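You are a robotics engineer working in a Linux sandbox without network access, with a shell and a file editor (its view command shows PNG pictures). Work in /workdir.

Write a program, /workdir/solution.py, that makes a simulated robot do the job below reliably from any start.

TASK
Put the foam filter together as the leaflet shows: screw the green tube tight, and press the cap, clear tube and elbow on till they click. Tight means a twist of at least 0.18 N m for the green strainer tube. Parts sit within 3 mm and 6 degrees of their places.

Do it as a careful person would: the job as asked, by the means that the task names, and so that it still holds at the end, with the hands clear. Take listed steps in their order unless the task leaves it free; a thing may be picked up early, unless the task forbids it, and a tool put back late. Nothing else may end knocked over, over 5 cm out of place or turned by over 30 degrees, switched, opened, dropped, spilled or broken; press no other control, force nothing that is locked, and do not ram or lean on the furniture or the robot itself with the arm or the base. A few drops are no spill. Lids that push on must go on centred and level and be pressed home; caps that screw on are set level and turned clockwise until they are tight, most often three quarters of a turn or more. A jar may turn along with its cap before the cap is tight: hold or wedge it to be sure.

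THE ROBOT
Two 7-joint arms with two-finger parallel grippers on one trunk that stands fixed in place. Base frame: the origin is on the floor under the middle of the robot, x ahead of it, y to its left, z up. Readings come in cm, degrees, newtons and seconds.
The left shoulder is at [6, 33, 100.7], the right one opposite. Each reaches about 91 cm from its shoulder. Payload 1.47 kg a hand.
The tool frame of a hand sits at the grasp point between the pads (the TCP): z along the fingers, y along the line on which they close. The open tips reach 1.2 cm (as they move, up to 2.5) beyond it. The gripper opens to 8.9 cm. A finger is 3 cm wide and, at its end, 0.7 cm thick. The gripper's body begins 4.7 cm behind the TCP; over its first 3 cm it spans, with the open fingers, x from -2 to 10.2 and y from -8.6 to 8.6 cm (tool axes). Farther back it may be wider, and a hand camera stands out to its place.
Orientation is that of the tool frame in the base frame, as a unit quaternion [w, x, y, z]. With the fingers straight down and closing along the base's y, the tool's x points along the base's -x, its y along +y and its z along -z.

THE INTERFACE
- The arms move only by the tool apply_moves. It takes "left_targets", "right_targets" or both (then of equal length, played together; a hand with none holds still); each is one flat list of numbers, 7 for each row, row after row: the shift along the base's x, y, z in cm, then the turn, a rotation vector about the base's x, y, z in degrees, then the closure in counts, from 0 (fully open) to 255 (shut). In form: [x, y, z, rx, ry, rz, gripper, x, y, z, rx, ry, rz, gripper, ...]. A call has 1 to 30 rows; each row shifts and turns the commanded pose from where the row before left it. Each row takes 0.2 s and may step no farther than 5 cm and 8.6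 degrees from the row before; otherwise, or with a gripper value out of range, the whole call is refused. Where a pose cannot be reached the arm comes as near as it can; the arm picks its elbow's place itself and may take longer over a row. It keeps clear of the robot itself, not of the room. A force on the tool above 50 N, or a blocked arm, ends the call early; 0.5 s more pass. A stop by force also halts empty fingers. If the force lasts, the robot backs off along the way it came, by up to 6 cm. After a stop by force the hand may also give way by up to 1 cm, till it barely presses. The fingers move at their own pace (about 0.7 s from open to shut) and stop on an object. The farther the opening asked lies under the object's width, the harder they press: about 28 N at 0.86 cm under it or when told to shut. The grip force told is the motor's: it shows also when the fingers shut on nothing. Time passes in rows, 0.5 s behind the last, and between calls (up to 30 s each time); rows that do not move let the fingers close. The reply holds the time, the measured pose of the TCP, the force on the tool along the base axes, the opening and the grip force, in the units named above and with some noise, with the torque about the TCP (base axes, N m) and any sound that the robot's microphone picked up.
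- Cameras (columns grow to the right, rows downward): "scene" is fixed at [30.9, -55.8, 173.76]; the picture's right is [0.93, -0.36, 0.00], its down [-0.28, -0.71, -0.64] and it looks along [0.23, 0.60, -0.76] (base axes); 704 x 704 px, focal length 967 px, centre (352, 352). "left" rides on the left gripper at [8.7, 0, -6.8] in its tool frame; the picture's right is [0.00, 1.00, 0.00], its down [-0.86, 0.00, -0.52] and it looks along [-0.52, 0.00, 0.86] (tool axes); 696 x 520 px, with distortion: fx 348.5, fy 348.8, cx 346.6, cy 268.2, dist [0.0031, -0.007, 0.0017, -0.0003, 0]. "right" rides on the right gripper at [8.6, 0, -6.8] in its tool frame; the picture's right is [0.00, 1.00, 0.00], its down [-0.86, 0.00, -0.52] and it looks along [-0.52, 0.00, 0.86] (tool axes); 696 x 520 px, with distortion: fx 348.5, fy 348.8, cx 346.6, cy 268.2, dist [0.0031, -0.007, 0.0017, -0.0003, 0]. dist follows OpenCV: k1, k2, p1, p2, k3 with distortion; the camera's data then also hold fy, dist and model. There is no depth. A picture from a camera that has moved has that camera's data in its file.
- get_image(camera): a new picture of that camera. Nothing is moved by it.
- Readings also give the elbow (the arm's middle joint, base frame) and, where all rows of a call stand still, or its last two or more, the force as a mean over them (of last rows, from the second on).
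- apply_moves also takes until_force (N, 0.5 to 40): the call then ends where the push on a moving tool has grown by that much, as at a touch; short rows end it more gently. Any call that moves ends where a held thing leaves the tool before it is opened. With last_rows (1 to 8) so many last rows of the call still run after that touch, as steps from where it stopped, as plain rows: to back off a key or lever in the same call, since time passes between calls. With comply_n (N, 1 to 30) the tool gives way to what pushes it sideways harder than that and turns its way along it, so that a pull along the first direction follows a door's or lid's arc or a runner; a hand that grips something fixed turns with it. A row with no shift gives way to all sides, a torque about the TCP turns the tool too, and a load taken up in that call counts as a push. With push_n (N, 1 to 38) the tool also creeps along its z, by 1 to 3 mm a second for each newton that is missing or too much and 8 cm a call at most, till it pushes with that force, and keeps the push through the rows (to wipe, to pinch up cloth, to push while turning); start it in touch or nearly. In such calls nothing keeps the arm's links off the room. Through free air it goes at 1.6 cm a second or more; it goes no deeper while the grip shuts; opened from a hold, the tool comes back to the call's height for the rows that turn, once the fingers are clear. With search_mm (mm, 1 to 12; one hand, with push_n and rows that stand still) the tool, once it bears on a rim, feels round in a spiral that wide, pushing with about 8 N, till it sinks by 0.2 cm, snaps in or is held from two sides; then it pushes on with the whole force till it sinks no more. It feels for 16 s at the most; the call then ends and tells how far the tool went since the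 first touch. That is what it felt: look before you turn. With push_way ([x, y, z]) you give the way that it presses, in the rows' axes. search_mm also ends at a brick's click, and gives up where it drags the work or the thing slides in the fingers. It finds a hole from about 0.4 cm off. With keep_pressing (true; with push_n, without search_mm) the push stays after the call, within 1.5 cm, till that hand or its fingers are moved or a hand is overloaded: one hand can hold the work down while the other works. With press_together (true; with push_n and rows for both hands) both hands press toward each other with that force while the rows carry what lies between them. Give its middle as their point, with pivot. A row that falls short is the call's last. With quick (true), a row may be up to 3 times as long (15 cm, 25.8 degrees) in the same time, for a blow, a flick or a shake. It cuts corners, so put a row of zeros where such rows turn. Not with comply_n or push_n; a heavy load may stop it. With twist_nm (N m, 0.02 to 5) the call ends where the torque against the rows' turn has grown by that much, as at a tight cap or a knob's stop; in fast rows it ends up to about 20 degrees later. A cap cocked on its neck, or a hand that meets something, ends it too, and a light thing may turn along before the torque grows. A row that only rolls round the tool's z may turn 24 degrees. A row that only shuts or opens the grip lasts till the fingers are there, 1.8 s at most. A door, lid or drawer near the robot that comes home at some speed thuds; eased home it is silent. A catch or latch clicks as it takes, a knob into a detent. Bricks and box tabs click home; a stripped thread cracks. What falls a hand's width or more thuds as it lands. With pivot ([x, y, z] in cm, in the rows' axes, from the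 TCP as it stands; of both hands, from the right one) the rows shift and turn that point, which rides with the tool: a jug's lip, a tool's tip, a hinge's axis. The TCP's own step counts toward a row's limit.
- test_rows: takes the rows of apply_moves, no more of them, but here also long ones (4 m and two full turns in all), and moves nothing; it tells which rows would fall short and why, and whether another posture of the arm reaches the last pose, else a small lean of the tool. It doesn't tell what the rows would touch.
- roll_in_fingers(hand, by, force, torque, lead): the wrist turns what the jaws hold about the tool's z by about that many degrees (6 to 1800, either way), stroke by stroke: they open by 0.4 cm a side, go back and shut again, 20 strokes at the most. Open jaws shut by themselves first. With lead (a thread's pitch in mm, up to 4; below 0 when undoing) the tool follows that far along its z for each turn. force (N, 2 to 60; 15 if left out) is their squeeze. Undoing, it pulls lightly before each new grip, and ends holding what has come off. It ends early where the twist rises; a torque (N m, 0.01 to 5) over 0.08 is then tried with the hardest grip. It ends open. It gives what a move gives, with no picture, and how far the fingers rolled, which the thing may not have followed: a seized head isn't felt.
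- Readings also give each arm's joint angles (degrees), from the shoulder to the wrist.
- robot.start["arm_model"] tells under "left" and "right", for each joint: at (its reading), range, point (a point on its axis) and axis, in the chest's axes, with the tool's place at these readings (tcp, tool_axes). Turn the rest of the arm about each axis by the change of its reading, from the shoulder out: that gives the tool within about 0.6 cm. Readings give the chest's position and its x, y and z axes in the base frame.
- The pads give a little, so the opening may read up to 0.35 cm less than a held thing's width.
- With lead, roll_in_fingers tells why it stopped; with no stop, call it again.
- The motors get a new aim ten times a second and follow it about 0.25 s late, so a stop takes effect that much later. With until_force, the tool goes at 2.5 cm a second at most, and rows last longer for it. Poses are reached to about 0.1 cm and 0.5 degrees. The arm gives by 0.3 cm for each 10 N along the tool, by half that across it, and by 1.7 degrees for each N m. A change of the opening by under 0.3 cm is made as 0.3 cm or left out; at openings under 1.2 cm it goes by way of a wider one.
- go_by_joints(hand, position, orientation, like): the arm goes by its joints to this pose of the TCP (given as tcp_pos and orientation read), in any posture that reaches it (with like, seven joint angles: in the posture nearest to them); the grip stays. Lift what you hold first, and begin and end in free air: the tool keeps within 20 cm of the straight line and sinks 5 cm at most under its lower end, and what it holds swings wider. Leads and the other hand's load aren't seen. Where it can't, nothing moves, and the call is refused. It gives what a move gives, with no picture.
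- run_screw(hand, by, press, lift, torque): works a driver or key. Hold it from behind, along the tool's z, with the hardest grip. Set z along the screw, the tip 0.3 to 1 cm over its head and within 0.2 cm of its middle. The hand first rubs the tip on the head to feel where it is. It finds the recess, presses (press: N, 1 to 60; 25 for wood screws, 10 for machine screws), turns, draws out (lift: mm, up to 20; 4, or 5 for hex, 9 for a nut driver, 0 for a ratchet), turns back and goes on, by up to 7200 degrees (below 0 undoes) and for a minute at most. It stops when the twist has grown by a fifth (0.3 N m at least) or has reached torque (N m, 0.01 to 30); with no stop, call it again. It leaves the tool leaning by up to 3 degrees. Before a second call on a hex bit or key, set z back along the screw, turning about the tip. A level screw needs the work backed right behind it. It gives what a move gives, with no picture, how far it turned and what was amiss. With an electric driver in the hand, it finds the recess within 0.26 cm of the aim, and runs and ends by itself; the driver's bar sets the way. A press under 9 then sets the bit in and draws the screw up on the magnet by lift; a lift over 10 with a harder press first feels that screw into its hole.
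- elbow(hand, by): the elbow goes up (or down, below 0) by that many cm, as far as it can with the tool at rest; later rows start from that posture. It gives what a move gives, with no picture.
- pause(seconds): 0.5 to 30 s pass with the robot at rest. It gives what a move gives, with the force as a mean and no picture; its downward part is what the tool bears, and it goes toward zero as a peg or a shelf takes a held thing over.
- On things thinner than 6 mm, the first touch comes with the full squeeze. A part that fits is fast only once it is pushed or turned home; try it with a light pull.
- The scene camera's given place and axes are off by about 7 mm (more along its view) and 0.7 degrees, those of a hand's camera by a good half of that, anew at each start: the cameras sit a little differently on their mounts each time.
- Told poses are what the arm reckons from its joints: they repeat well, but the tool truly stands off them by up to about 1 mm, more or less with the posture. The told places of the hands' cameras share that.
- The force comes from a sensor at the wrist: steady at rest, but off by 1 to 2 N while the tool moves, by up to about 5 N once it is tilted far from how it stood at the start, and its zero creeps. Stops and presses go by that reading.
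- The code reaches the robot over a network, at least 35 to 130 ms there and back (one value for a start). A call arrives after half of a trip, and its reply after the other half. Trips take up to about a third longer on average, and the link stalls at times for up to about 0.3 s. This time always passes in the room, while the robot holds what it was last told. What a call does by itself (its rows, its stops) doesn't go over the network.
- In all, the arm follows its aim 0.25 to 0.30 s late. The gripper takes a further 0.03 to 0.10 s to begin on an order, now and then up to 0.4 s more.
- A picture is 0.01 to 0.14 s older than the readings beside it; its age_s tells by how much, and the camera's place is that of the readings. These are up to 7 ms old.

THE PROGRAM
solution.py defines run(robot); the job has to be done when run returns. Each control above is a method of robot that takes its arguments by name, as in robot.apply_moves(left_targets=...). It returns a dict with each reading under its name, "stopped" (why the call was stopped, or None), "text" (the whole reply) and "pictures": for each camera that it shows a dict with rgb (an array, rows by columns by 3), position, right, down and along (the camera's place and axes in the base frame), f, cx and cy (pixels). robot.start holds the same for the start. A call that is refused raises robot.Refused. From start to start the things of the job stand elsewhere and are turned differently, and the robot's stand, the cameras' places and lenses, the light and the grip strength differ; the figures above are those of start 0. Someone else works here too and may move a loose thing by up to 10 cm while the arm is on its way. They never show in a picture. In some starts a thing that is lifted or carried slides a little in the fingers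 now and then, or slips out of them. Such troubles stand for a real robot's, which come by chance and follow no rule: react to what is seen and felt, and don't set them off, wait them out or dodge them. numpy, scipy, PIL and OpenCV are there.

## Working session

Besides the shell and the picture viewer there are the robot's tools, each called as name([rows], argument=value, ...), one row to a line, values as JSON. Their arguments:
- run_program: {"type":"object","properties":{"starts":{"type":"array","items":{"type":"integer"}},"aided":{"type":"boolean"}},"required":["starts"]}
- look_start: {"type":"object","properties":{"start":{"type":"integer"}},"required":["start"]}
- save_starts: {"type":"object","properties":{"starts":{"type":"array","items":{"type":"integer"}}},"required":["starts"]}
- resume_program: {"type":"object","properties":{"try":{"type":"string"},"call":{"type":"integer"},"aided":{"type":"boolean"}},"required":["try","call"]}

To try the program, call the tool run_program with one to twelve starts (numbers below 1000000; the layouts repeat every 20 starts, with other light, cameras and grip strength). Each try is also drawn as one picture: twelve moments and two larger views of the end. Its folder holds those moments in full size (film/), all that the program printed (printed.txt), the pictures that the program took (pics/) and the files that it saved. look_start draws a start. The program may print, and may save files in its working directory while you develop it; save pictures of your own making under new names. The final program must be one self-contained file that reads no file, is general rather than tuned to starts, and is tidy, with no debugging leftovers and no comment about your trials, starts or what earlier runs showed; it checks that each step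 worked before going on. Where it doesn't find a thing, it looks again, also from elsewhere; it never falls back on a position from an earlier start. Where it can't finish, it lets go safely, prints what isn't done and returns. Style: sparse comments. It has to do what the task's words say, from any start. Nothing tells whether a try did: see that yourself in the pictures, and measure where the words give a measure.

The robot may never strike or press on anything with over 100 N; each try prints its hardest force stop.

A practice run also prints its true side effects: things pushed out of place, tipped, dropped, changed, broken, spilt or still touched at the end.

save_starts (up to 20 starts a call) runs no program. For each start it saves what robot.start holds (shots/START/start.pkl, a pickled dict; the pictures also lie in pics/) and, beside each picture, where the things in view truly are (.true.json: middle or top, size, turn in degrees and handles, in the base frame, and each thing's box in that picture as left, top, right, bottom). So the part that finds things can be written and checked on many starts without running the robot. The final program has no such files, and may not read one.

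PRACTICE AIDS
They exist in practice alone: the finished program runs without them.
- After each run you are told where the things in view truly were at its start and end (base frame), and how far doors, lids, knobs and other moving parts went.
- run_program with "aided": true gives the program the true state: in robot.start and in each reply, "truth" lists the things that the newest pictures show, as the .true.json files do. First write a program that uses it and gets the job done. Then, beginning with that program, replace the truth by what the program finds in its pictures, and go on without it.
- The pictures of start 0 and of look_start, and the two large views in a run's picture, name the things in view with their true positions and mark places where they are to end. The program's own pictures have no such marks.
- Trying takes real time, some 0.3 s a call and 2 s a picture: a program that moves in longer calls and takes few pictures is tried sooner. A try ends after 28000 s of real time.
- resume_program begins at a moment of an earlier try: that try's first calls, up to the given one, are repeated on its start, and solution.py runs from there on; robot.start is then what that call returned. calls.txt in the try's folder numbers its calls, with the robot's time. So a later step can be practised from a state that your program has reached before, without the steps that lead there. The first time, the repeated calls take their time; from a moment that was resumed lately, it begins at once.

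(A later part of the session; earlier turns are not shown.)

View /tmp/m.png

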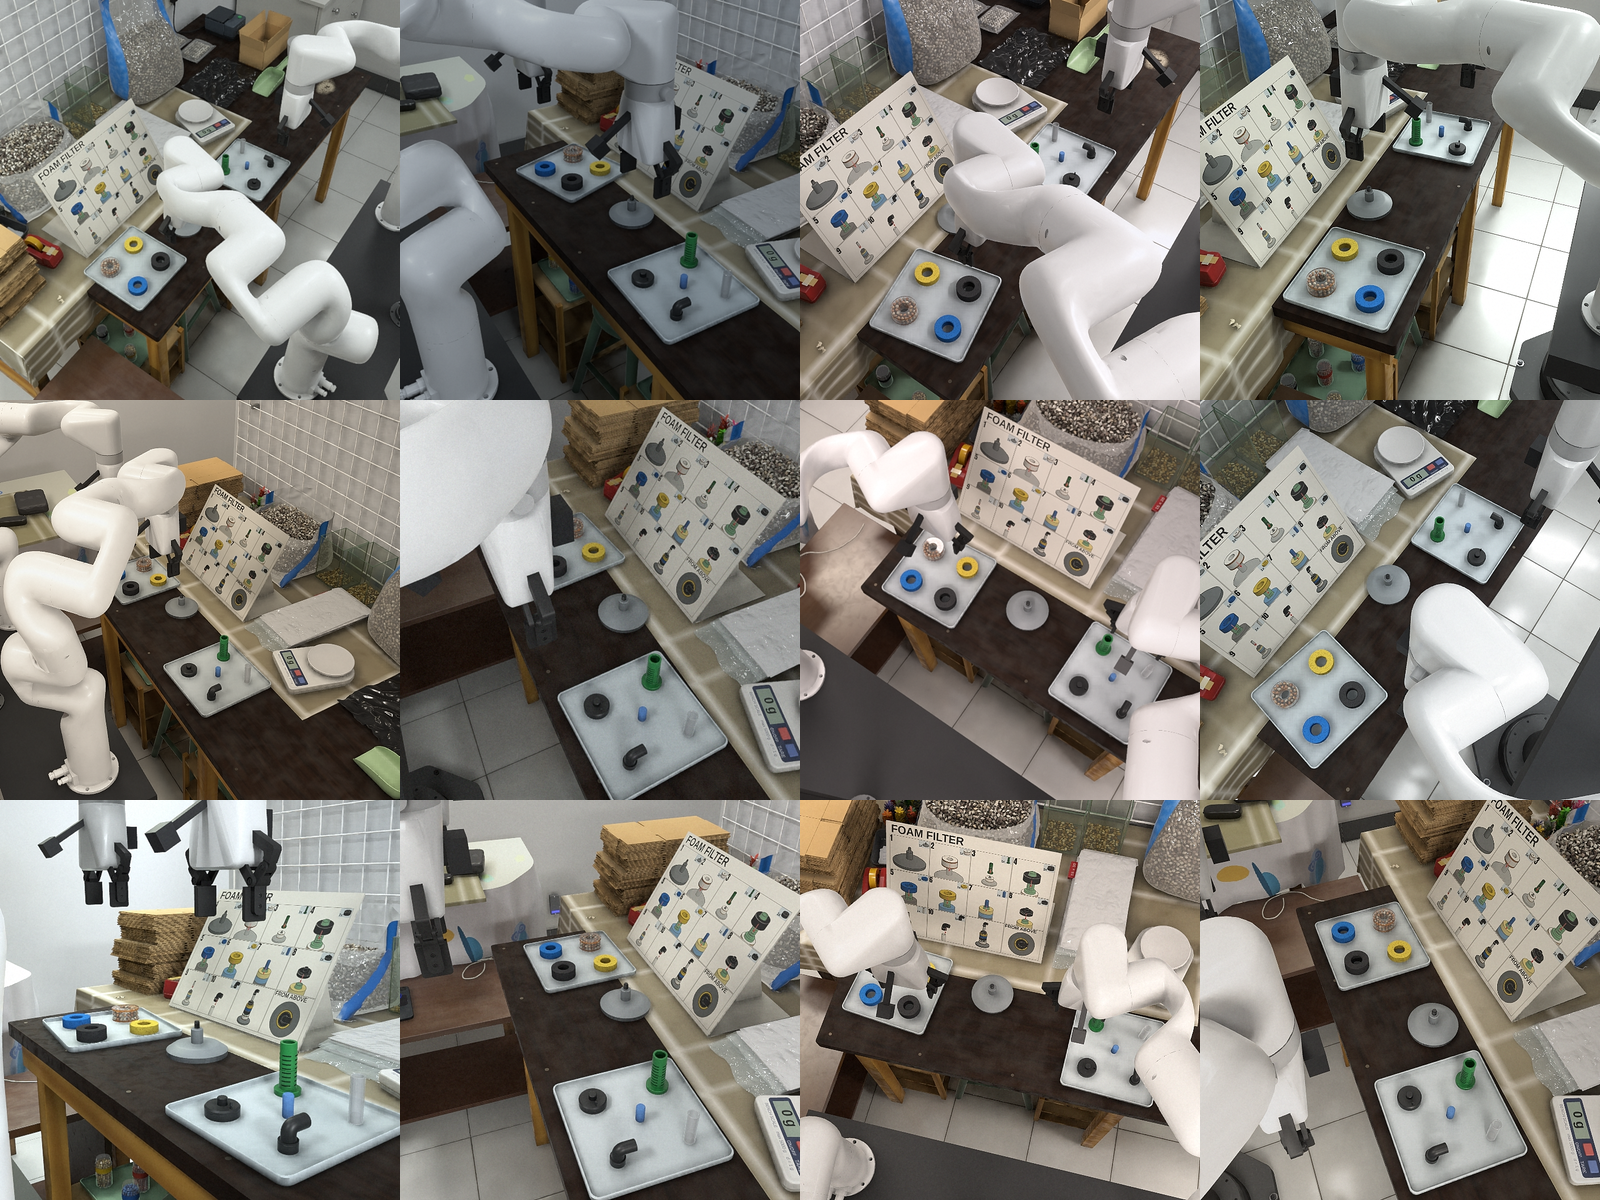

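```bash
cd /workdir; python3 -c "
import json,pickle,numpy as np
names={}
short={'weighted filter foot':'foot','ceramic bead cartridge':'cart','coarse black foam ring':'blk','medium blue foam ring':'blu','fine yellow foam ring':'yel','blue air stone':'stone','green strainer tube':'green','black filter cap':'cap','clear lift tube':'clear','black outlet elbow':'elb'}
for i in range(20):
    T={}
    for c in ['scene','left','right']:
        for t in json.load(open(f'shots/{i}/pics/000_{c}.true.json'))['things']: T[t['name']]=t
    s=pickle.load(open(f'shots/{i}/start.pkl','rb'))
    for k,t in T.items():
        if k not in short: names[k]=t
    print(i,'L',s['left_tcp_pos'],'R',s['right_tcp_pos'],s['left_orientation'],s['right_orientation'],s['pictures']['left']['f'])
    print('    ',' | '.join(f\"{short[k]} {T[k]['centre'][0]},{T[k]['centre'][1]} y{T[k]['yaw']:.0f}\" for k in short if k in T), T['weighted filter foot']['foot_top_z'], [ (k[:8],t.get('centre'),t.get('yaw')) for k,t in T.items() if k not in short])
for k,t in names.items(): print(t)
"

```

```text
0 L [40.66, 22.07, 110.14] R [39.9, -54.29, 104.96] [0.0, 0.001, 1.0, -0.001] [0.0, 0.0, 1.0, 0.0] 348.5
     foot 70.4,18.5 y20 | cart 70.1,44.1 y-88 | blk 60.1,33.2 y-88 | blu 59.7,43.6 y-88 | yel 70.5,33.7 y-88 | stone 66.8,-12.1 y-88 | green 72.1,-6.4 y-88 | cap 60.6,-6.8 y-88 | clear 72.6,-17.9 y-88 | elb 61.8,-18.3 y2 [75.0, 80.8] []
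1 L [36.18, 14.97, 108.73] R [37.16, -12.52, 109.74] [0.0, 0.0, 1.0, 0.0] [0.0, 0.001, 1.0, 0.0] 348.5
     foot 59.8,5.7 y152 | cart 59.3,35.9 y-76 | blk 51.7,23.3 y-76 | blu 49.2,33.4 y-76 | yel 61.8,25.8 y-76 | stone 51.1,-19.4 y-88 | green 56.4,-13.7 y-88 | cap 44.9,-14.2 y-88 | clear 56.8,-25.2 y-88 | elb 46.0,-25.6 y2 [75.0, 80.8] [('fittings', [50.6, -19.5, 75.7], -88.0), ('foam tra', [55.5, 29.6, 75.6], -76.0)]
2 L [35.81, 59.75, 109.15] R [34.81, -60.8, 108.24] [-0.001, 0.003, 1.0, 0.0] [0.0, 0.0, 1.0, 0.001] 348.5
     foot 76.5,-0.4 y-106 | cart 75.6,32.6 y-87 | blk 65.7,21.7 y-87 | blu 65.2,32.1 y-87 | yel 76.1,22.2 y-87 | stone 67.2,-25.1 y-91 | green 72.8,-19.7 y-91 | cap 61.3,-19.5 y-91 | clear 72.6,-31.2 y-91 | elb 61.8,-31.0 y-1 [75.0, 80.8] []
3 L [45.5, 35.62, 104.15] R [46.02, -4.88, 102.44] [0.0, 0.001, 1.0, 0.001] [0.0, 0.0, 1.0, 0.0] 348.5
     foot 55.6,15.2 y127 | cart 56.9,43.5 y-88 | blk 46.9,32.7 y-88 | blu 46.5,43.1 y-88 | yel 57.3,33.1 y-88 | stone 52.3,-15.2 y-90 | green 57.8,-9.7 y-90 | cap 46.3,-9.6 y-90 | clear 57.7,-21.2 y-90 | elb 47.0,-21.1 y0 [75.0, 80.8] [('fittings', [51.8, -15.2, 75.7], -90.0), ('foam tra', [51.9, 38.1, 75.6], -88.0), ('on/off k', [70.3, -23.7, 77.7], None), ('foam fil', [79.1, 26.5, 88.3], -87.0), ('tare key', [69.4, -26.5, 77.7], None), ('tape str', [77.8, 53.3, 80.1], -79.0)]
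4 L [44.97, 66.86, 104.24] R [46.68, -23.2, 100.14] [0.0, 0.0, 1.0, 0.0] [0.001, 0.001, 1.0, 0.0] 348.5
     foot 67.9,-2.5 y-76 | cart 69.8,30.6 y-90 | blk 59.4,20.2 y-90 | blu 59.4,30.6 y-90 | yel 69.8,20.2 y-90 | stone 61.3,-24.4 y-90 | green 66.7,-18.9 y-90 | cap 55.2,-18.9 y-90 | clear 66.8,-30.4 y-90 | elb 56.0,-30.4 y0 [75.0, 80.8] [('fittings', [60.8, -24.4, 75.7], -90.0), ('on/off k', [80.3, -38.7, 77.7], None), ('tare key', [79.4, -41.5, 77.7], None)]
5 L [43.91, 14.54, 102.01] R [41.79, -19.8, 105.79] [0.0, 0.0, 1.0, 0.0] [0.0, -0.001, 1.0, -0.001] 348.5
     foot 76.5,6.1 y-70 | cart 71.1,34.7 y-78 | blk 63.0,22.4 y-78 | blu 60.9,32.6 y-78 | yel 73.2,24.5 y-78 | stone 66.1,-26.0 y-95 | green 72.0,-21.0 y-95 | cap 60.6,-20.0 y-95 | clear 71.0,-32.5 y-95 | elb 60.3,-31.5 y-5 [75.0, 80.8] [('foam tra', [67.0, 28.6, 75.6], -78.0), ('fittings', [65.6, -26.0, 75.7], -95.0)]
6 L [45.15, 10.16, 104.32] R [32.61, -62.92, 104.49] [-0.001, -0.001, 1.0, 0.001] [0.0, 0.0, 1.0, 0.0] 348.5
     foot 66.3,-0.8 y103 | cart 68.0,25.4 y-98 | blk 56.3,16.5 y-98 | blu 57.7,26.8 y-98 | yel 66.6,15.1 y-98 | stone 61.7,-33.4 y-88 | green 67.0,-27.8 y-88 | cap 55.5,-28.1 y-88 | clear 67.4,-39.3 y-88 | elb 56.6,-39.6 y2 [75.0, 80.8] [('foam tra', [62.1, 21.0, 75.6], -98.0)]
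7 L [38.14, 26.15, 107.88] R [45.98, -5.39, 102.22] [0.0, 0.0, 1.0, 0.001] [0.0, 0.0, 1.0, 0.0] 348.5
     foot 60.1,18.4 y96 | cart 61.4,44.0 y-83 | blk 52.4,32.3 y-83 | blu 51.0,42.6 y-83 | yel 62.7,33.7 y-83 | stone 56.9,-6.8 y-89 | green 62.3,-1.3 y-89 | cap 50.8,-1.4 y-89 | clear 62.4,-12.8 y-89 | elb 51.6,-12.9 y1 [75.0, 80.8] [('fittings', [56.4, -6.9, 75.7], -89.0), ('foam tra', [56.9, 38.1, 75.6], -83.0), ('on/off k', [75.3, -23.7, 77.7], None), ('tare key', [74.4, -26.5, 77.7], None)]
8 L [46.78, 27.11, 101.03] R [37.55, -11.16, 110.12] [0.001, 0.0, 1.0, 0.0] [0.0, 0.001, 1.0, 0.0] 348.5
     foot 58.9,9.3 y-87 | cart 66.5,36.1 y-91 | blk 55.9,25.9 y-91 | blu 56.1,36.3 y-91 | yel 66.3,25.7 y-91 | stone 55.8,-22.7 y-89 | green 61.3,-17.1 y-89 | cap 49.8,-17.3 y-89 | clear 61.4,-28.6 y-89 | elb 50.7,-28.8 y1 [75.0, 80.8] [('foam tra', [61.2, 31.0, 75.6], -91.0), ('fittings', [55.3, -22.7, 75.7], -89.0), ('foam fil', [84.6, 15.9, 88.3], -90.0), ('twisted ', [71.5, 51.8, 75.3], -112.0), ('tape str', [82.8, 43.3, 80.1], -79.0)]
9 L [44.28, 13.39, 102.02] R [42.75, -32.0, 102.39] [0.0, 0.0, 1.0, -0.001] [-0.001, 0.001, 1.0, 0.0] 348.5
     foot 57.3,-8.2 y-162 | cart 59.2,23.4 y-75 | blk 51.8,10.7 y-75 | blu 49.1,20.8 y-75 | yel 61.8,13.3 y-75 | stone 51.7,-34.5 y-93 | green 57.5,-29.3 y-93 | cap 46.0,-28.8 y-93 | clear 56.9,-40.8 y-93 | elb 46.2,-40.3 y-3 [75.0, 80.8] [('fittings', [51.2, -34.5, 75.7], -93.0), ('foam tra', [55.5, 17.0, 75.6], -75.0), ('on/off k', [70.3, -43.7, 77.7], None), ('tare key', [69.4, -46.5, 77.7], None), ('foam fil', [81.0, 5.5, 88.3], -90.0), ('digital ', [77.1, -43.5, 76.9], -109.0)]
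10 L [43.58, 15.63, 100.67] R [38.31, -25.93, 109.21] [0.0, 0.0, 1.0, 0.0] [0.0, 0.0, 1.0, 0.0] 348.5
     foot 63.4,-1.9 y-180 | cart 57.1,26.0 y-79 | blk 48.9,13.8 y-79 | blu 46.9,24.0 y-79 | yel 59.1,15.8 y-79 | stone 52.2,-33.3 y-89 | green 57.6,-27.7 y-89 | cap 46.1,-27.9 y-89 | clear 57.8,-39.2 y-89 | elb 47.0,-39.4 y1 [75.0, 80.8] [('foam tra', [53.0, 19.9, 75.6], -79.0), ('fittings', [51.7, -33.3, 75.7], -89.0), ('foam fil', [81.0, 5.5, 88.3], -90.0), ('twisted ', [66.5, 41.8, 75.3], -112.0), ('tape str', [77.8, 33.3, 80.1], -79.0)]
11 L [55.26, 35.93, 104.14] R [46.23, -3.18, 100.6] [0.001, 0.0, 1.0, 0.0] [0.002, -0.001, 1.0, -0.001] 348.5
     foot 62.2,21.2 y82 | cart 60.7,47.8 y-90 | blk 50.2,37.5 y-90 | blu 50.3,47.9 y-90 | yel 60.6,37.4 y-90 | stone 55.8,-13.0 y-88 | green 61.2,-7.4 y-88 | cap 49.7,-7.7 y-88 | clear 61.5,-18.9 y-88 | elb 50.7,-19.1 y2 [75.0, 80.8] [('fittings', [55.3, -13.0, 75.7], -88.0), ('foam tra', [55.5, 42.7, 75.6], -90.0), ('foam fil', [84.1, 26.8, 88.3], -91.0), ('tape str', [82.8, 53.3, 80.1], -79.0), ('twisted ', [71.5, 61.8, 75.3], -112.0), ('on/off k', [75.3, -23.7, 77.7], None)]
12 L [39.25, 24.48, 107.62] R [37.8, -10.16, 108.77] [0.002, 0.0, 1.0, 0.0] [0.0, 0.0, 1.0, 0.0] 348.5
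     foot 53.4,10.2 y153 | cart 53.1,37.5 y-88 | blk 43.1,26.7 y-88 | blu 42.7,37.1 y-88 | yel 53.5,27.1 y-88 | stone 47.2,-21.9 y-88 | green 52.5,-16.3 y-88 | cap 41.0,-16.6 y-88 | clear 52.8,-27.8 y-88 | elb 42.1,-28.1 y2 [75.0, 80.8] [('foam tra', [48.1, 32.1, 75.6], -88.0), ('fittings', [46.7, -21.9, 75.7], -88.0), ('foam fil', [76.0, 15.5, 88.3], -90.0)]
13 L [44.86, 11.47, 103.5] R [40.01, -23.39, 110.33] [0.0, 0.001, 1.0, 0.001] [0.003, 0.001, 1.0, 0.001] 348.5
     foot 64.7,-1.7 y-117 | cart 65.9,28.4 y-84 | blk 56.6,17.0 y-84 | blu 55.5,27.4 y-84 | yel 66.9,18.1 y-84 | stone 56.2,-25.2 y-87 | green 61.4,-19.5 y-87 | cap 49.9,-20.0 y-87 | clear 61.9,-30.9 y-87 | elb 51.2,-31.4 y3 [75.0, 80.8] [('foam tra', [61.2, 22.7, 75.6], -84.0), ('fittings', [55.7, -25.2, 75.7], -87.0)]
14 L [44.01, 14.34, 104.68] R [46.63, -30.51, 104.43] [0.0, 0.0, 1.0, 0.0] [0.0, 0.0, 1.0, 0.0] 348.5
     foot 50.4,-4.2 y125 | cart 51.0,25.5 y-87 | blk 41.2,14.5 y-87 | blu 40.7,24.9 y-87 | yel 51.6,15.1 y-87 | stone 46.5,-30.4 y-91 | green 52.1,-25.0 y-91 | cap 40.6,-24.8 y-91 | clear 51.9,-36.5 y-91 | elb 41.1,-36.3 y-1 [75.0, 80.8] [('fittings', [46.0, -30.4, 75.7], -91.0), ('foam tra', [46.1, 20.0, 75.6], -87.0), ('on/off k', [65.3, -43.7, 77.7], None), ('tare key', [64.4, -46.5, 77.7], None), ('foam fil', [73.9, 6.7, 88.3], -90.0), ('digital ', [72.1, -43.5, 76.9], -109.0)]
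15 L [42.15, 19.11, 103.93] R [42.81, -17.68, 107.05] [0.002, 0.002, 1.0, 0.0] [0.001, 0.0, 1.0, 0.0] 348.5
     foot 65.0,0.3 y-25 | cart 67.8,35.2 y-100 | blk 55.7,26.8 y-100 | blu 57.6,37.0 y-100 | yel 66.0,24.9 y-100 | stone 57.3,-23.7 y-89 | green 62.7,-18.1 y-89 | cap 51.2,-18.3 y-89 | clear 62.9,-29.6 y-89 | elb 52.1,-29.8 y1 [75.0, 80.8] [('fittings', [56.8, -23.7, 75.7], -89.0), ('foam tra', [61.8, 31.0, 75.6], -100.0)]
16 L [42.83, 17.5, 101.08] R [43.59, -15.38, 100.76] [0.0, 0.0, 1.0, 0.0] [0.0, 0.0, 1.0, 0.001] 348.5
     foot 52.5,4.6 y136 | cart 52.6,31.3 y-97 | blk 40.9,22.3 y-97 | blu 42.2,32.6 y-97 | yel 51.3,20.9 y-97 | stone 46.8,-23.5 y-88 | green 52.1,-17.9 y-88 | cap 40.6,-18.2 y-88 | clear 52.5,-29.4 y-88 | elb 41.7,-29.7 y2 [75.0, 80.8] [('fittings', [46.3, -23.5, 75.7], -88.0), ('foam tra', [46.8, 26.8, 75.6], -97.0), ('foam fil', [76.0, 15.5, 88.3], -90.0), ('tare key', [64.4, -36.5, 77.7], None), ('digital ', [72.1, -33.5, 76.9], -109.0), ('tape str', [72.8, 43.3, 80.1], -79.0)]
17 L [39.84, 23.36, 107.08] R [36.92, -13.16, 107.81] [0.0, 0.001, 1.0, 0.0] [0.0, 0.001, 1.0, -0.001] 348.5
     foot 70.2,9.3 y126 | cart 71.0,35.7 y-88 | blk 61.0,24.9 y-88 | blu 60.6,35.2 y-88 | yel 71.4,25.3 y-88 | stone 61.1,-19.7 y-90 | green 66.6,-14.3 y-90 | cap 55.1,-14.2 y-90 | clear 66.6,-25.8 y-90 | elb 55.8,-25.7 y0 [75.0, 80.8] [('fittings', [60.6, -19.7, 75.7], -90.0), ('foam tra', [66.0, 30.3, 75.6], -88.0)]
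18 L [39.6, 23.89, 105.64] R [45.15, -10.26, 99.31] [0.001, 0.0, 1.0, 0.0] [0.0, 0.0, 1.0, 0.0] 348.5
     foot 54.4,10.9 y104 | cart 57.3,39.5 y-96 | blk 45.8,30.2 y-96 | blu 46.9,40.6 y-96 | yel 56.2,29.1 y-96 | stone 46.3,-21.3 y-92 | green 52.0,-16.1 y-92 | cap 40.5,-15.6 y-92 | clear 51.5,-27.5 y-92 | elb 40.8,-27.1 y-2 [75.0, 80.8] [('fittings', [45.8, -21.3, 75.7], -92.0), ('foam tra', [51.6, 34.9, 75.6], -96.0), ('tare key', [64.4, -31.5, 77.7], None), ('digital ', [72.1, -28.5, 76.9], -108.0), ('foam fil', [75.4, 21.6, 88.3], -90.0)]
19 L [37.01, 12.64, 109.04] R [41.19, -21.06, 105.6] [0.001, 0.001, 1.0, -0.001] [0.0, 0.0, 1.0, 0.0] 348.5
     foot 70.9,0.5 y3 | cart 71.3,31.9 y-90 | blk 60.9,21.4 y-90 | blu 60.9,31.8 y-90 | yel 71.3,21.5 y-90 | stone 66.0,-19.0 y-92 | green 71.6,-13.7 y-92 | cap 60.2,-13.3 y-92 | clear 71.3,-25.2 y-92 | elb 60.5,-24.8 y-2 [75.0, 80.8] [('fittings', [65.5, -19.0, 75.7], -92.0)]
{'name': 'fittings tray', 'centre': [65.5, -19.0, 75.7], 'size': [22.0, 22.0, 1.5], 'yaw': -92.0, 'tilt': 0, 'foot_top_z': [75.0, 76.5], 'box': [276, 264, 456, 394]}
{'name': 'foam tray', 'centre': [51.6, 34.9, 75.6], 'size': [22.0, 22.0, 1.2], 'yaw': -96.0, 'tilt': 0, 'foot_top_z': [75.0, 76.2], 'box': [648, 212, 714, 328]}
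{'name': 'on/off key', 'centre': [65.3, -43.7, 77.7], 'handles': [[65.3, -43.7, 77.9]], 'moves': 'slides', 'axis': [0.0, 0.0, -1.0], 'now': -0.0, 'shut_open': [0.0, 0.2], 'box': [233, 312, 251, 325]}
{'name': 'foam filter leaflet', 'centre': [75.4, 21.6, 88.3], 'size': [42.0, 19.3, 26.5], 'yaw': -90.0, 'tilt': 0, 'foot_top_z': [75.0, 101.5], 'box': [420, 347, 714, 544]}
{'name': 'tare key', 'centre': [64.4, -31.5, 77.7], 'handles': [[64.4, -31.5, 77.9]], 'moves': 'slides', 'axis': [0.0, 0.0, -1.0], 'now': -0.0, 'shut_open': [0.0, 0.2], 'box': [141, 350, 158, 363]}
{'name': 'tape strip', 'centre': [72.8, 43.3, 80.1], 'size': [1.8, 4.4, 0.1], 'yaw': -79.0, 'tilt': 0, 'foot_top_z': [80.1, 80.2]}
{'name': 'twisted tape scrap', 'centre': [71.5, 61.8, 75.3], 'size': [1.4, 2.8, 0.6], 'yaw': -112.0, 'tilt': 0, 'foot_top_z': [75.0, 75.6]}
{'name': 'digital scale', 'centre': [72.1, -28.5, 76.9], 'size': [15.7, 21.0, 3.9], 'yaw': -108.0, 'tilt': 0, 'foot_top_z': [75.0, 78.9], 'box': [129, 312, 279, 462]}
```

```bash
mkdir -p /workdir/dev; cd /workdir; cat > dev/base.py <<'EOF'
import numpy as np, cv2, pickle, time
from scipy.spatial.transform import Rotation as Rot

DOWN = np.array([[-1., 0, 0], [0, 1, 0], [0, 0, -1]])

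def rotv(v):
    return Rot.from_rotvec(np.radians(np.asarray(v, float))).as_matrix()

def vec(R):
    return np.degrees(Rot.from_matrix(R).as_rotvec())

def down(yaw=0., pitch=0.):
    return rotv([0, 0, yaw]) @ rotv([0, -pitch, 0]) @ DOWN

def quat2R(q):
    return Rot.from_quat([q[1], q[2], q[3], q[0]]).as_matrix()

class Bot:
    def __init__(s, robot):
        s.r = robot
        s.last = robot.start
        s.p = {h: np.array(robot.start[h + '_tcp_pos'], float) for h in ('left', 'right')}
        s.R = {h: quat2R(robot.start[h + '_orientation']) for h in ('left', 'right')}
        s.g = {h: 0 for h in ('left', 'right')}
        s.n = 0
    def pos(s, h): return np.array(s.last[h + '_tcp_pos'], float)
    def rot(s, h): return quat2R(s.last[h + '_orientation'])
    def go(s, h, p=None, R=None, g=None, step=4.0, ang=8.0, still=0, **kw):
        p = s.p[h] if p is None else np.asarray(p, float)
        R = s.R[h] if R is None else R
        if g is not None: s.g[h] = g
        d = p - s.p[h]; w = vec(R @ s.R[h].T)
        n = max(1, int(np.ceil(max(np.linalg.norm(d) / step, np.linalg.norm(w) / ang))))
        rows = [[*(d / n), *(w / n), s.g[h]]] * n + [[0] * 6 + [s.g[h]]] * still
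        for i in range(0, len(rows), 30):
            s.last = s.r.apply_moves(**{h + '_targets': [float(x) for r in rows[i:i + 30] for x in r]}, **kw)
            if s.last['stopped']: break
        s.p[h] = p; s.R[h] = R
        if s.last['stopped']:
            print('STOP', s.last['stopped'])
            s.p[h] = s.pos(h); s.R[h] = s.rot(h)
        return s.last
    def snap(s, c, tag=''):
        o = s.r.get_image(camera=c)
        s.n += 1
        pickle.dump(o, open(f'snap_{s.n:03d}_{c}_{tag}.pkl', 'wb'))
        return o
EOF
cat dev/base.py > solution.py; cat >> solution.py <<'EOF'

def run(robot):
    b = Bot(robot)
    print([k for k in robot.start], [a for a in dir(robot) if not a.startswith('_')])
    T = {t['name']: np.array(t['centre']) for t in robot.start['truth']}
    def look(h, target, dist, yaw, pitch, tag):
        R = down(yaw, pitch)
        along = R @ np.array([-0.52, 0, 0.86])
        cam = target - dist * along
        p = cam - R @ np.array([8.7, 0, -6.8])
        hi = b.p[h].copy(); hi[2] = max(hi[2], 92)
        b.go(h, hi)
        o = b.go(h, [p[0], p[1], max(p[2], 92)], R)
        o = b.go(h, p, R, still=2)
        print(tag, p.round(1), o[h + '_tcp_pos'], o[h + '_joint angles'], list(o['pictures']), o['clock'])
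        o = b.snap(h, tag)
        return o
    o = look('left', np.array([85, 22., 88]), 36, 0, 25, 'leaf')
    print(o['text']); print([k for k in o])
    look('left', np.array([82, 14., 81]), 22, 0, 20, 'leaf2')
    look('left', np.array([82, 26., 81]), 22, 0, 20, 'leaf2')
    f = T['weighted filter foot']
    look('left', f + [-1, 0, 0], 19, 0, 0, 'foot')
    look('left', f, 15, 0, 30, 'foot')
    look('left', f, 18, 0, -30, 'foot')
    look('left', T['ceramic bead cartridge'], 15, 0, 0, 'cart')
    look('left', T['coarse black foam ring'], 15, 0, 0, 'blk')
    b.go('left', [45, 40, 105], down())
    look('right', T['green strainer tube'], 18, 0, 0, 'green')
    look('right', T['green strainer tube'], 18, 0, -30, 'green')
    look('right', T['black filter cap'], 14, 0, 0, 'cap')
    look('right', T['blue air stone'], 15, 0, 0, 'stone')
    look('right', T['clear lift tube'], 16, 0, 0, 'clear')
    look('right', T['clear lift tube'], 16, 0, -30, 'clear')
    look('right', T['black outlet elbow'], 15, 0, 0, 'elb')
    look('right', T['black outlet elbow'], 15, 80, 0, 'elb')
    look('right', T['black outlet elbow'], 15, 0, -30, 'elb')
    o = b.go('right', [50, -30, 100], down(), g=255, still=5)
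    print(o['text'])
    b.snap('right', 'shut')
    for g in (240, 220, 200, 160, 120, 80, 40, 0):
        o = b.go('right', g=g, still=4)
        print(g, o['right_finger_gap'], o['right_finger_force'])
        if g in (200, 120): b.snap('right', f'g{g}')
EOF
```

```text
(no output)
```

run_program(starts=[0], aided=true)

```text
start 0: the program ran to its end; ended at 104 s after 81 calls; force stops 0; side effects: none; picture: runs/002_start0/film.png
truly, at the start (base frame, cm): weighted filter foot middle [70.4, 18.5, 77.9], turned 20.0 degrees; ceramic bead cartridge middle [70.1, 44.1, 76.7], turned -88.0 degrees; coarse black foam ring middle [60.1, 33.2, 76.5], turned -88.0 degrees; medium blue foam ring middle [59.7, 43.6, 76.3], turned -88.0 degrees; fine yellow foam ring middle [70.5, 33.7, 76.2], turned -88.0 degrees; blue air stone middle [66.8, -12.1, 76.9], turned -88.0 degrees; green strainer tube middle [72.1, -6.4, 79.1], turned -88.0 degrees; black filter cap middle [60.6, -6.8, 76.6], turned -88.0 degrees; clear lift tube middle [72.6, -17.9, 78.4], turned -88.0 degrees; black outlet elbow middle [61.8, -18.3, 77.2], turned 2.0 degrees
truly, at the end (base frame, cm): weighted filter foot middle [70.4, 18.5, 77.9], turned 20.0 degrees; ceramic bead cartridge middle [70.1, 44.1, 76.7], turned -88.0 degrees; coarse black foam ring middle [60.1, 33.2, 76.5], turned -88.0 degrees; medium blue foam ring middle [59.7, 43.6, 76.3], turned -88.0 degrees; fine yellow foam ring middle [70.5, 33.7, 76.2], turned -88.0 degrees; blue air stone middle [66.8, -12.1, 76.9], turned -88.0 degrees; green strainer tube middle [72.1, -6.4, 79.1], turned -88.0 degrees; black filter cap middle [60.6, -6.8, 76.6], turned -88.0 degrees; clear lift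 tube middle [72.6, -17.9, 78.4], turned -88.0 degrees; black outlet elbow middle [61.8, -18.3, 77.2], turned 2.0 degrees; foam tray middle [65.1, 38.7, 75.6], turned -88.0 degrees; fittings tray middle [66.3, -12.1, 75.7], turned -88.0 degrees
truly, parts that move: tape roll turns from 0 (shut) to 360 (open) degrees: 0 at the start, 0 to 0 on the way, 0 at the end; right near flap turns from 90 (shut) to 0 (open) degrees: 0.1 at the start, 0.1 to 0.1 on the way, 0.1 at the end; on/off key slides from 0 (shut) to 2 (open) mm: -0 at the start, -0 to -0 on the way, -0 at the end; tare key slides from 0 (shut) to 2 (open) mm: -0 at the start, -0 to -0 on the way, -0 at the end
3
leaf2 [75.3 26.  91.5] [75.23, 25.95, 91.54] [149.8, -45.3, -128.2, 83.5, -48.0, 51.6, -147.8] [] 13.5
foot [68.2 18.5 87.4] [68.21, 18.54, 87.45] [159.3, -50.4, -127.1, 76.6, -40.3, 72.2, -146.0] [] 17.4
foot [68.1 18.5 83.6] [68.16, 18.52, 83.64] [154.9, -36.7, -138.3, 108.5, -71.1, 26.9, -114.3] [] 21.9
foot [74.2 18.5 85.7] [71.76, 18.54, 85.76] [167.5, -73.6, -105.5, 46.0, -64.4, 95.7, -148.3] [] 27.0
cart [71.  44.1 82.8] [68.56, 44.14, 82.76] [108.3, -71.0, -100.7, 104.2, -87.4, 55.1, -145.6] [] 32.1
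blk [61.  33.2 82.6] [58.56, 33.25, 82.59] [101.6, -63.1, -96.2, 128.8, -92.7, 53.7, -124.3] [] 37.1
green [71.4 -6.4 87.8] [69.01, -10.03, 88.84] [-126.6, -80.6, 82.3, 58.9, 85.7, 101.4, 173.5] [] 46.5
green [75.9 -6.4 86.9] [69.03, -10.04, 87.97] [-126.1, -80.8, 83.5, 59.7, 85.1, 100.1, 173.3] [] 50.1
cap [62.  -6.8 81.8] [55.19, -10.46, 82.87] [-71.8, -95.1, 88.1, 127.6, 103.0, 66.3, 159.1] [] 54.7
stone [ 67.7 -12.1  83. ] [60.85, -15.72, 83.98] [-85.1, -91.1, 87.5, 121.7, 103.6, 66.0, 150.7] [] 59.0
clear [ 73.  -17.9  85.4] [66.11, -21.48, 86.39] [-98.5, -87.3, 85.8, 114.1, 102.6, 67.6, 144.3] [] 64.6
clear [ 76.4 -17.9  84.2] [69.58, -21.53, 85.25] [-128.3, -79.9, 88.4, 72.2, 80.7, 94.5, 158.9] [] 68.9
elb [ 62.7 -18.3  83.3] [55.89, -21.96, 84.33] [-80.5, -89.7, 86.6, 135.6, 105.8, 68.5, 140.5] [] 73.3
elb [ 62.  -17.4  83.3] [55.09, -21.09, 84.33] [-106.8, -68.1, 89.1, 121.4, 94.6, 97.8, 52.9] [] 79.6
elb [ 65.6 -18.3  82. ] [58.75, -21.91, 83.01] [-106.4, -85.0, 83.5, 104.8, 83.6, 94.8, 148.2] [] 85.6
clock: 88.9
left_tcp_pos: [42.56, 40.06, 105.02]
left_orientation: [0.208, 0.0, 0.978, 0.002]
left_contact_force: [-0.8, -0.1, -0.8]
left_mean force: [-0.82, -0.1, -0.75]
left_moment: [0.02, -0.15, 0.01]
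left_finger_gap: 8.87
left_finger_force: 0.0
left_joint angles: [61.5, -71.3, -45.7, 140.5, -57.0, 80.1, -146.0]
left_elbow: [-3.4, 58.19, 113.6]
right_tcp_pos: [43.12, -33.62, 101.05]
right_orientation: [0.257, -0.001, 0.966, 0.0]
right_contact_force: [-0.5, -0.4, 0.1]
right_mean force: [-0.5, -0.46, 0.27]
right_moment: [0.05, -0.08, 0.05]
right_finger_gap: 0.0
right_finger_force: 19.4
right_joint angles: [-82.3, -87.7, 48.0, 149.9, 76.4, 91.1, 124.8]
right_elbow: [6.0, -3.6, 105.39]
right joints allow a turn about the tool's z of: [50.0, -360.0]
chest position: [-0.0, 0.0, 100.71]
chest axes: [[1.0, 0.0, 0.0], [0.0, 1.0, 0.0], [0.0, 0.0, 1.0]]
240 0.59 0.1
220 1.21 0.2
200 1.89 0.0
160 3.29 0.0
120 4.68 0.1
80 6.08 0.1
40 7.47 0.1
0 8.87 0.1
```

```bash
cd /workdir; ls runs/002_start0 runs/002_start0/pics | head -120 | tr '\n' ' '; head -c 3000 runs/002_start0/printed.txt; head -20 runs/002_start0/calls.txt
cat > dev/mont.py <<'EOF'
import sys,pickle,glob,numpy as np
from PIL import Image, ImageDraw
def load(f):
    if f.endswith('.pkl'):
        o=pickle.load(open(f,'rb')); return Image.fromarray(list(o['pictures'].values())[0]['rgb'])
    return Image.open(f).convert('RGB')
def mont(files,cols,out='/tmp/m.png',crop=None,scale=1):
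    ims=[load(f) for f in files]
    if crop: ims=[i.crop(crop) for i in ims]
    ims=[i.resize((int(i.width*scale),int(i.height*scale)),Image.LANCZOS) for i in ims]
    w=max(i.width for i in ims);h=max(i.height for i in ims)
    M=Image.new('RGB',(w*cols,h*((len(ims)+cols-1)//cols)))
    for k,(i,f) in enumerate(zip(ims,files)):
        ImageDraw.Draw(i).text((2,2),f.split('/')[-1],fill=(255,0,255))
        M.paste(i,((k%cols)*w,(k//cols)*h))
    M.save(out)
if __name__=='__main__':
    cols=int(sys.argv[1]); scale=float(sys.argv[2]); crop=None if sys.argv[3]=='-' else tuple(map(int,sys.argv[3].split(',')))
    mont(sys.argv[5:],cols,sys.argv[4],crop,scale)
EOF
python3 dev/mont.py 2 1.1 - /tmp/m.png runs/002_start0/snap_00[1-4]*
```

```text
runs/002_start0: calls.txt film film.png pics printed.txt snap_001_left_leaf.pkl snap_002_left_leaf2.pkl snap_003_left_leaf2.pkl snap_004_left_foot.pkl snap_005_left_foot.pkl snap_006_left_foot.pkl snap_007_left_cart.pkl snap_008_left_blk.pkl snap_009_right_green.pkl snap_010_right_green.pkl snap_011_right_cap.pkl snap_012_right_stone.pkl snap_013_right_clear.pkl snap_014_right_clear.pkl snap_015_right_elb.pkl snap_016_right_elb.pkl snap_017_right_elb.pkl snap_018_right_shut.pkl snap_019_right_g200.pkl snap_020_right_g120.pkl solution.py  runs/002_start0/pics: 000_left.json 000_left.png 000_right.json 000_right.png 000_scene.json 000_scene.png 004_left.json 004_left.png 009_left.json 009_left.png 014_left.json 014_left.png 019_left.json 019_left.png 023_left.json 023_left.png 028_left.json 028_left.png 033_left.json 033_left.png 038_left.json 038_left.png 044_right.json 044_right.png 049_right.json 049_right.png 053_right.json 053_right.png 058_right.json 058_right.png 063_right.json 063_right.png 068_right.json 068_right.png 073_right.json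 073_right.png 078_right.json 078_right.png 083_right.json 083_right.png 085_right.json 085_right.png 090_right.json 090_right.png 094_right.json 094_right.png ['stopped', 'text', 'clock', 'left_tcp_pos', 'left_orientation', 'left_contact_force', 'left_moment', 'left_finger_gap', 'left_finger_force', 'left_joint angles', 'left_elbow', 'right_tcp_pos', 'right_orientation', 'right_contact_force', 'right_moment', 'right_finger_gap', 'right_finger_force', 'right_joint angles', 'right_elbow', 'chest position', 'chest axes', 'truth', 'pictures', 'arm_model'] ['Refused', 'start']
leaf [ 65.7  22.  105.7] [65.73, 21.99, 105.65] [129.5, -17.7, -109.6, 101.5, -30.4, 50.9, -149.4] [] 4.3
taken
['stopped', 'text', 'taken', 'truth', 'pictures']
leaf2 [75.3 14.  91.5] [75.23, 14.02, 91.45] [165.5, -49.2, -130.8, 74.6, -50.8, 56.7, -138.4] [] 8.3
leaf2 [75.3 26.  91.5] [75.23, 25.95, 91.54] [149.8, -45.3, -128.2, 83.5, -48.0, 51.6, -147.8] [] 13.5
foot [68.2 18.5 87.4] [68.21, 18.54, 87.45] [159.3, -50.4, -127.1, 76.6, -40.3, 72.2, -146.0] [] 17.4
foot [68.1 18.5 83.6] [68.16, 18.52, 83.64] [154.9, -36.7, -138.3, 108.5, -71.1, 26.9, -114.3] [] 21.9
foot [74.2 18.5 85.7] [71.76, 18.54, 85.76] [167.5, -73.6, -105.5, 46.0, -64.4, 95.7, -148.3] [] 27.0
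cart [71.  44.1 82.8] [68.56, 44.14, 82.76] [108.3, -71.0, -100.7, 104.2, -87.4, 55.1, -145.6] [] 32.1
blk [61.  33.2 82.6] [58.56, 33.25, 82.59] [101.6, -63.1, -96.2, 128.8, -92.7, 53.7, -124.3] [] 37.1
green [71.4 -6.4 87.8] [69.01, -10.03, 88.84] [-126.6, -80.6, 82.3, 58.9, 85.7, 101.4, 173.5] [] 46.5
green [75.9 -6.4 86.9] [69.03, -10.04, 87.97] [-126.1, -80.8, 83.5, 59.7, 85.1, 100.1, 173.3] [] 50.1
cap [62.  -6.8 81.8] [55.19, -10.46, 82.87] [-71.8, -95.1, 88.1, 127.6, 103.0, 66.3, 159.1] [] 54.7
stone [ 67.7 -12.1  83. ] [60.85, -15.72, 83.98] [-85.1, -91.1, 87.5, 121.7, 103.6, 66.0, 150.7] [] 59.0
clear [ 73.  -17.9  85.4] [66.11, -21.48, 86.39] [-98.5, -87.3, 85.8, 114.1, 102.6, 67.6, 144.3] [] 64.6
clear [ 76.4 -17.9  84.2] [69.58, -21.53, 85.25] [-128.3, -79.9, 88.4, 72.2, 80.7, 94.5, 158.9] [] 68.9
elb [ 62.7 -18.3  83.3] [55.89, -21.96, 84.33] [-80.5, -89.7, 86.6, 135.6, 105.8, 68.5, 140.5] [] 73.3
elb [ 62.  -17.4  83.3] [55.09, -21.09, 84.33] [-106.8, -68.1, 89.1, 121.4, 94.6, 97.8, 52.9] [] 79.6
elb [ 65.6 -18.3  82. ] [58.75, -21.91, 83.01] [-106.4, -85.0, 83.5, 104.8, 83.6, 94.8, 148.2] [] 85.6
clock: 88.9
left_tcp_pos: [42.56, 40.06, 105.02]
left_orientation: [0.208, 0.0, 0.978, 0.002]
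left_contact_force: [-0.8, -0.1, -0.8]
left_mean force: [-0.82, -0.1, -0.75]
left_moment: [0.02, -0.15, 0.01]
left_finger_gap: 8.87
left_finger_force: 0.0
left_joint angles: [61.5, -71.3, -45.7, 140.5, -57.0, 80.1, -146.0]
left_elbow: [-3.4, 58.19, 113.6]
right_tcp_pos: [43.12, -33.62, 101.05]
right_orientation: [0.257, -0.001, 0.966, 0.0]
right_contact_force: [-0.5, -0.4, 0.1]
right_mean force: [-0.5, -0.46, 0.27]
right_moment: [0.05, -0.08, 0.05]
right_finger_gap: 0.0
right_finger_force: 19.4
right_joint angles: [-82.3, -87.7, 48.0, 149.9, 76.4, 91.1, 124.8]
right_elbow: [6.0, -3.6, 105.39]
right joints allow a turn about the tool's z of: [50.0, -360.0]
chest position: [-1 0.8 s apply_moves
2 3.0 s apply_moves
3 4.3 s apply_moves
4 4.4 s get_image
5 5.3 s apply_moves
6 7.0 s apply_moves
7 8.3 s apply_moves
8 8.4 s get_image
9 9.3 s apply_moves
10 11.4 s apply_moves
11 13.5 s apply_moves
12 13.6 s get_image
13 14.5 s apply_moves
14 15.9 s apply_moves
15 17.4 s apply_moves
16 17.5 s get_image
17 18.6 s apply_moves
18 20.2 s apply_moves
19 21.9 s apply_moves
20 22.0 s get_image
```

View /tmp/m.png

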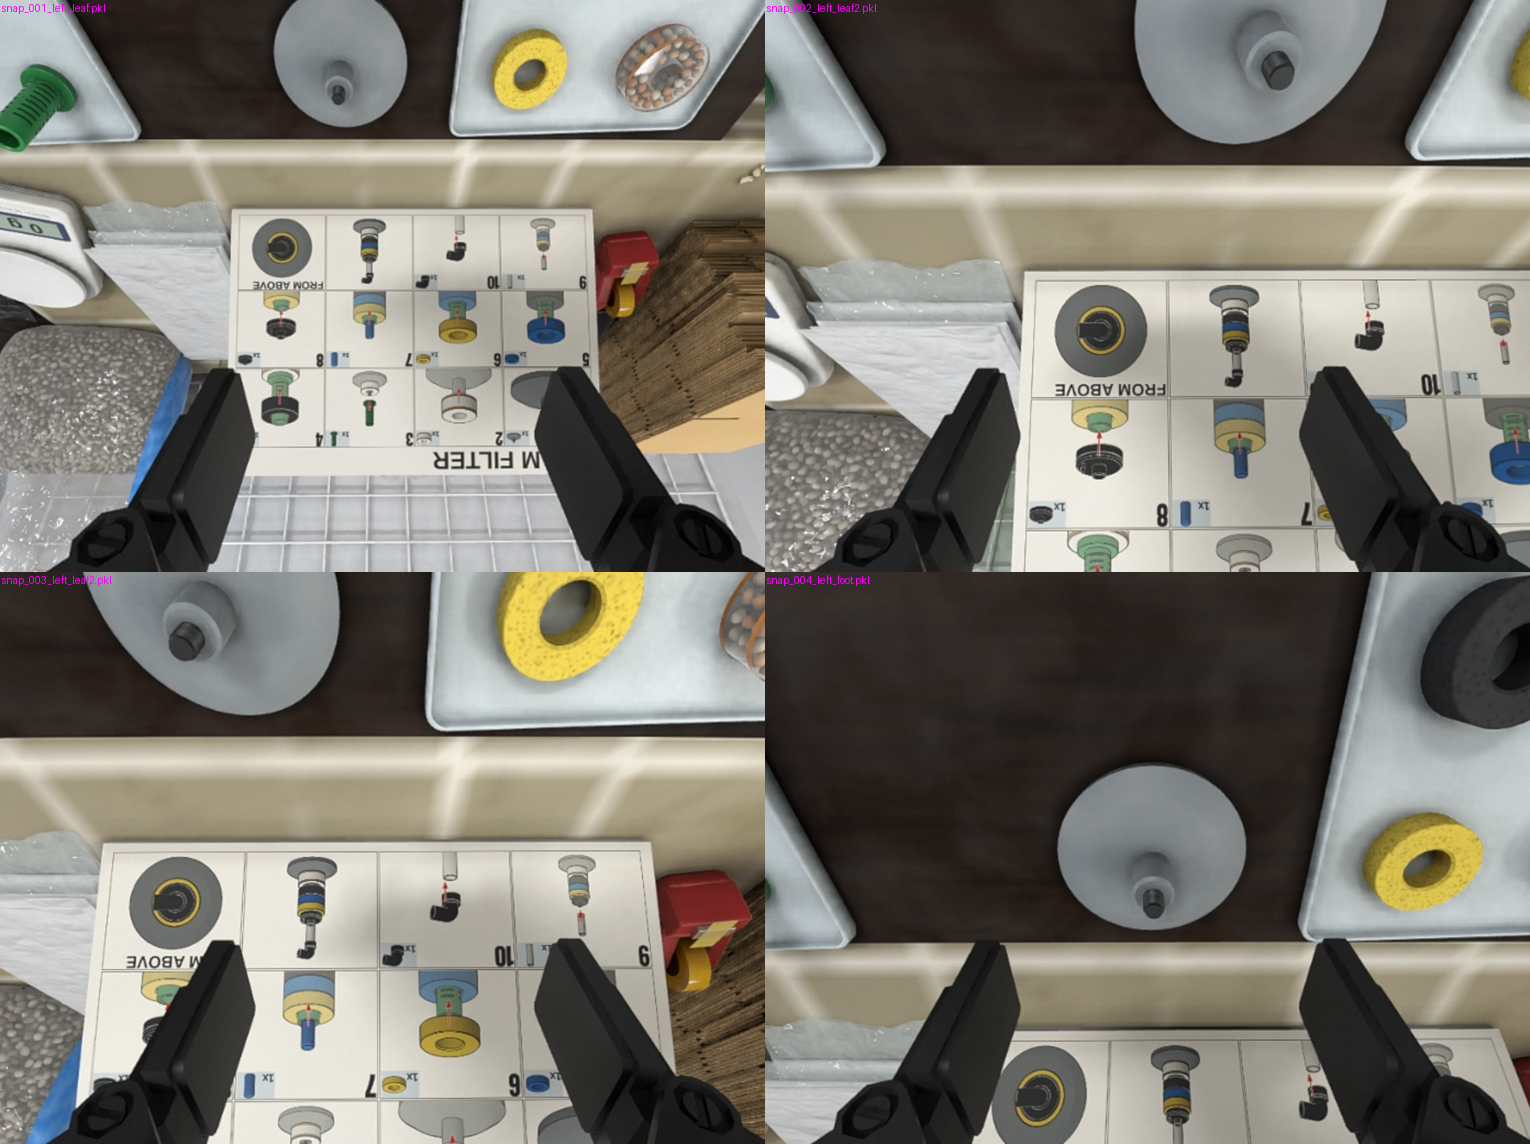

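```bash
cd /workdir; python3 -c "
import sys; sys.path.insert(0,'dev')
from mont import *
a=load('runs/002_start0/snap_002_left_leaf2.pkl').crop((230,240,530,520)).rotate(180).resize((1200,1120),Image.BICUBIC); a.save('/tmp/a.png')"
python3 dev/mont.py 3 0.8 - /tmp/m.png runs/002_start0/snap_00[5-9]* runs/002_start0/snap_01[0-7]*
```

```text
(no output)
```

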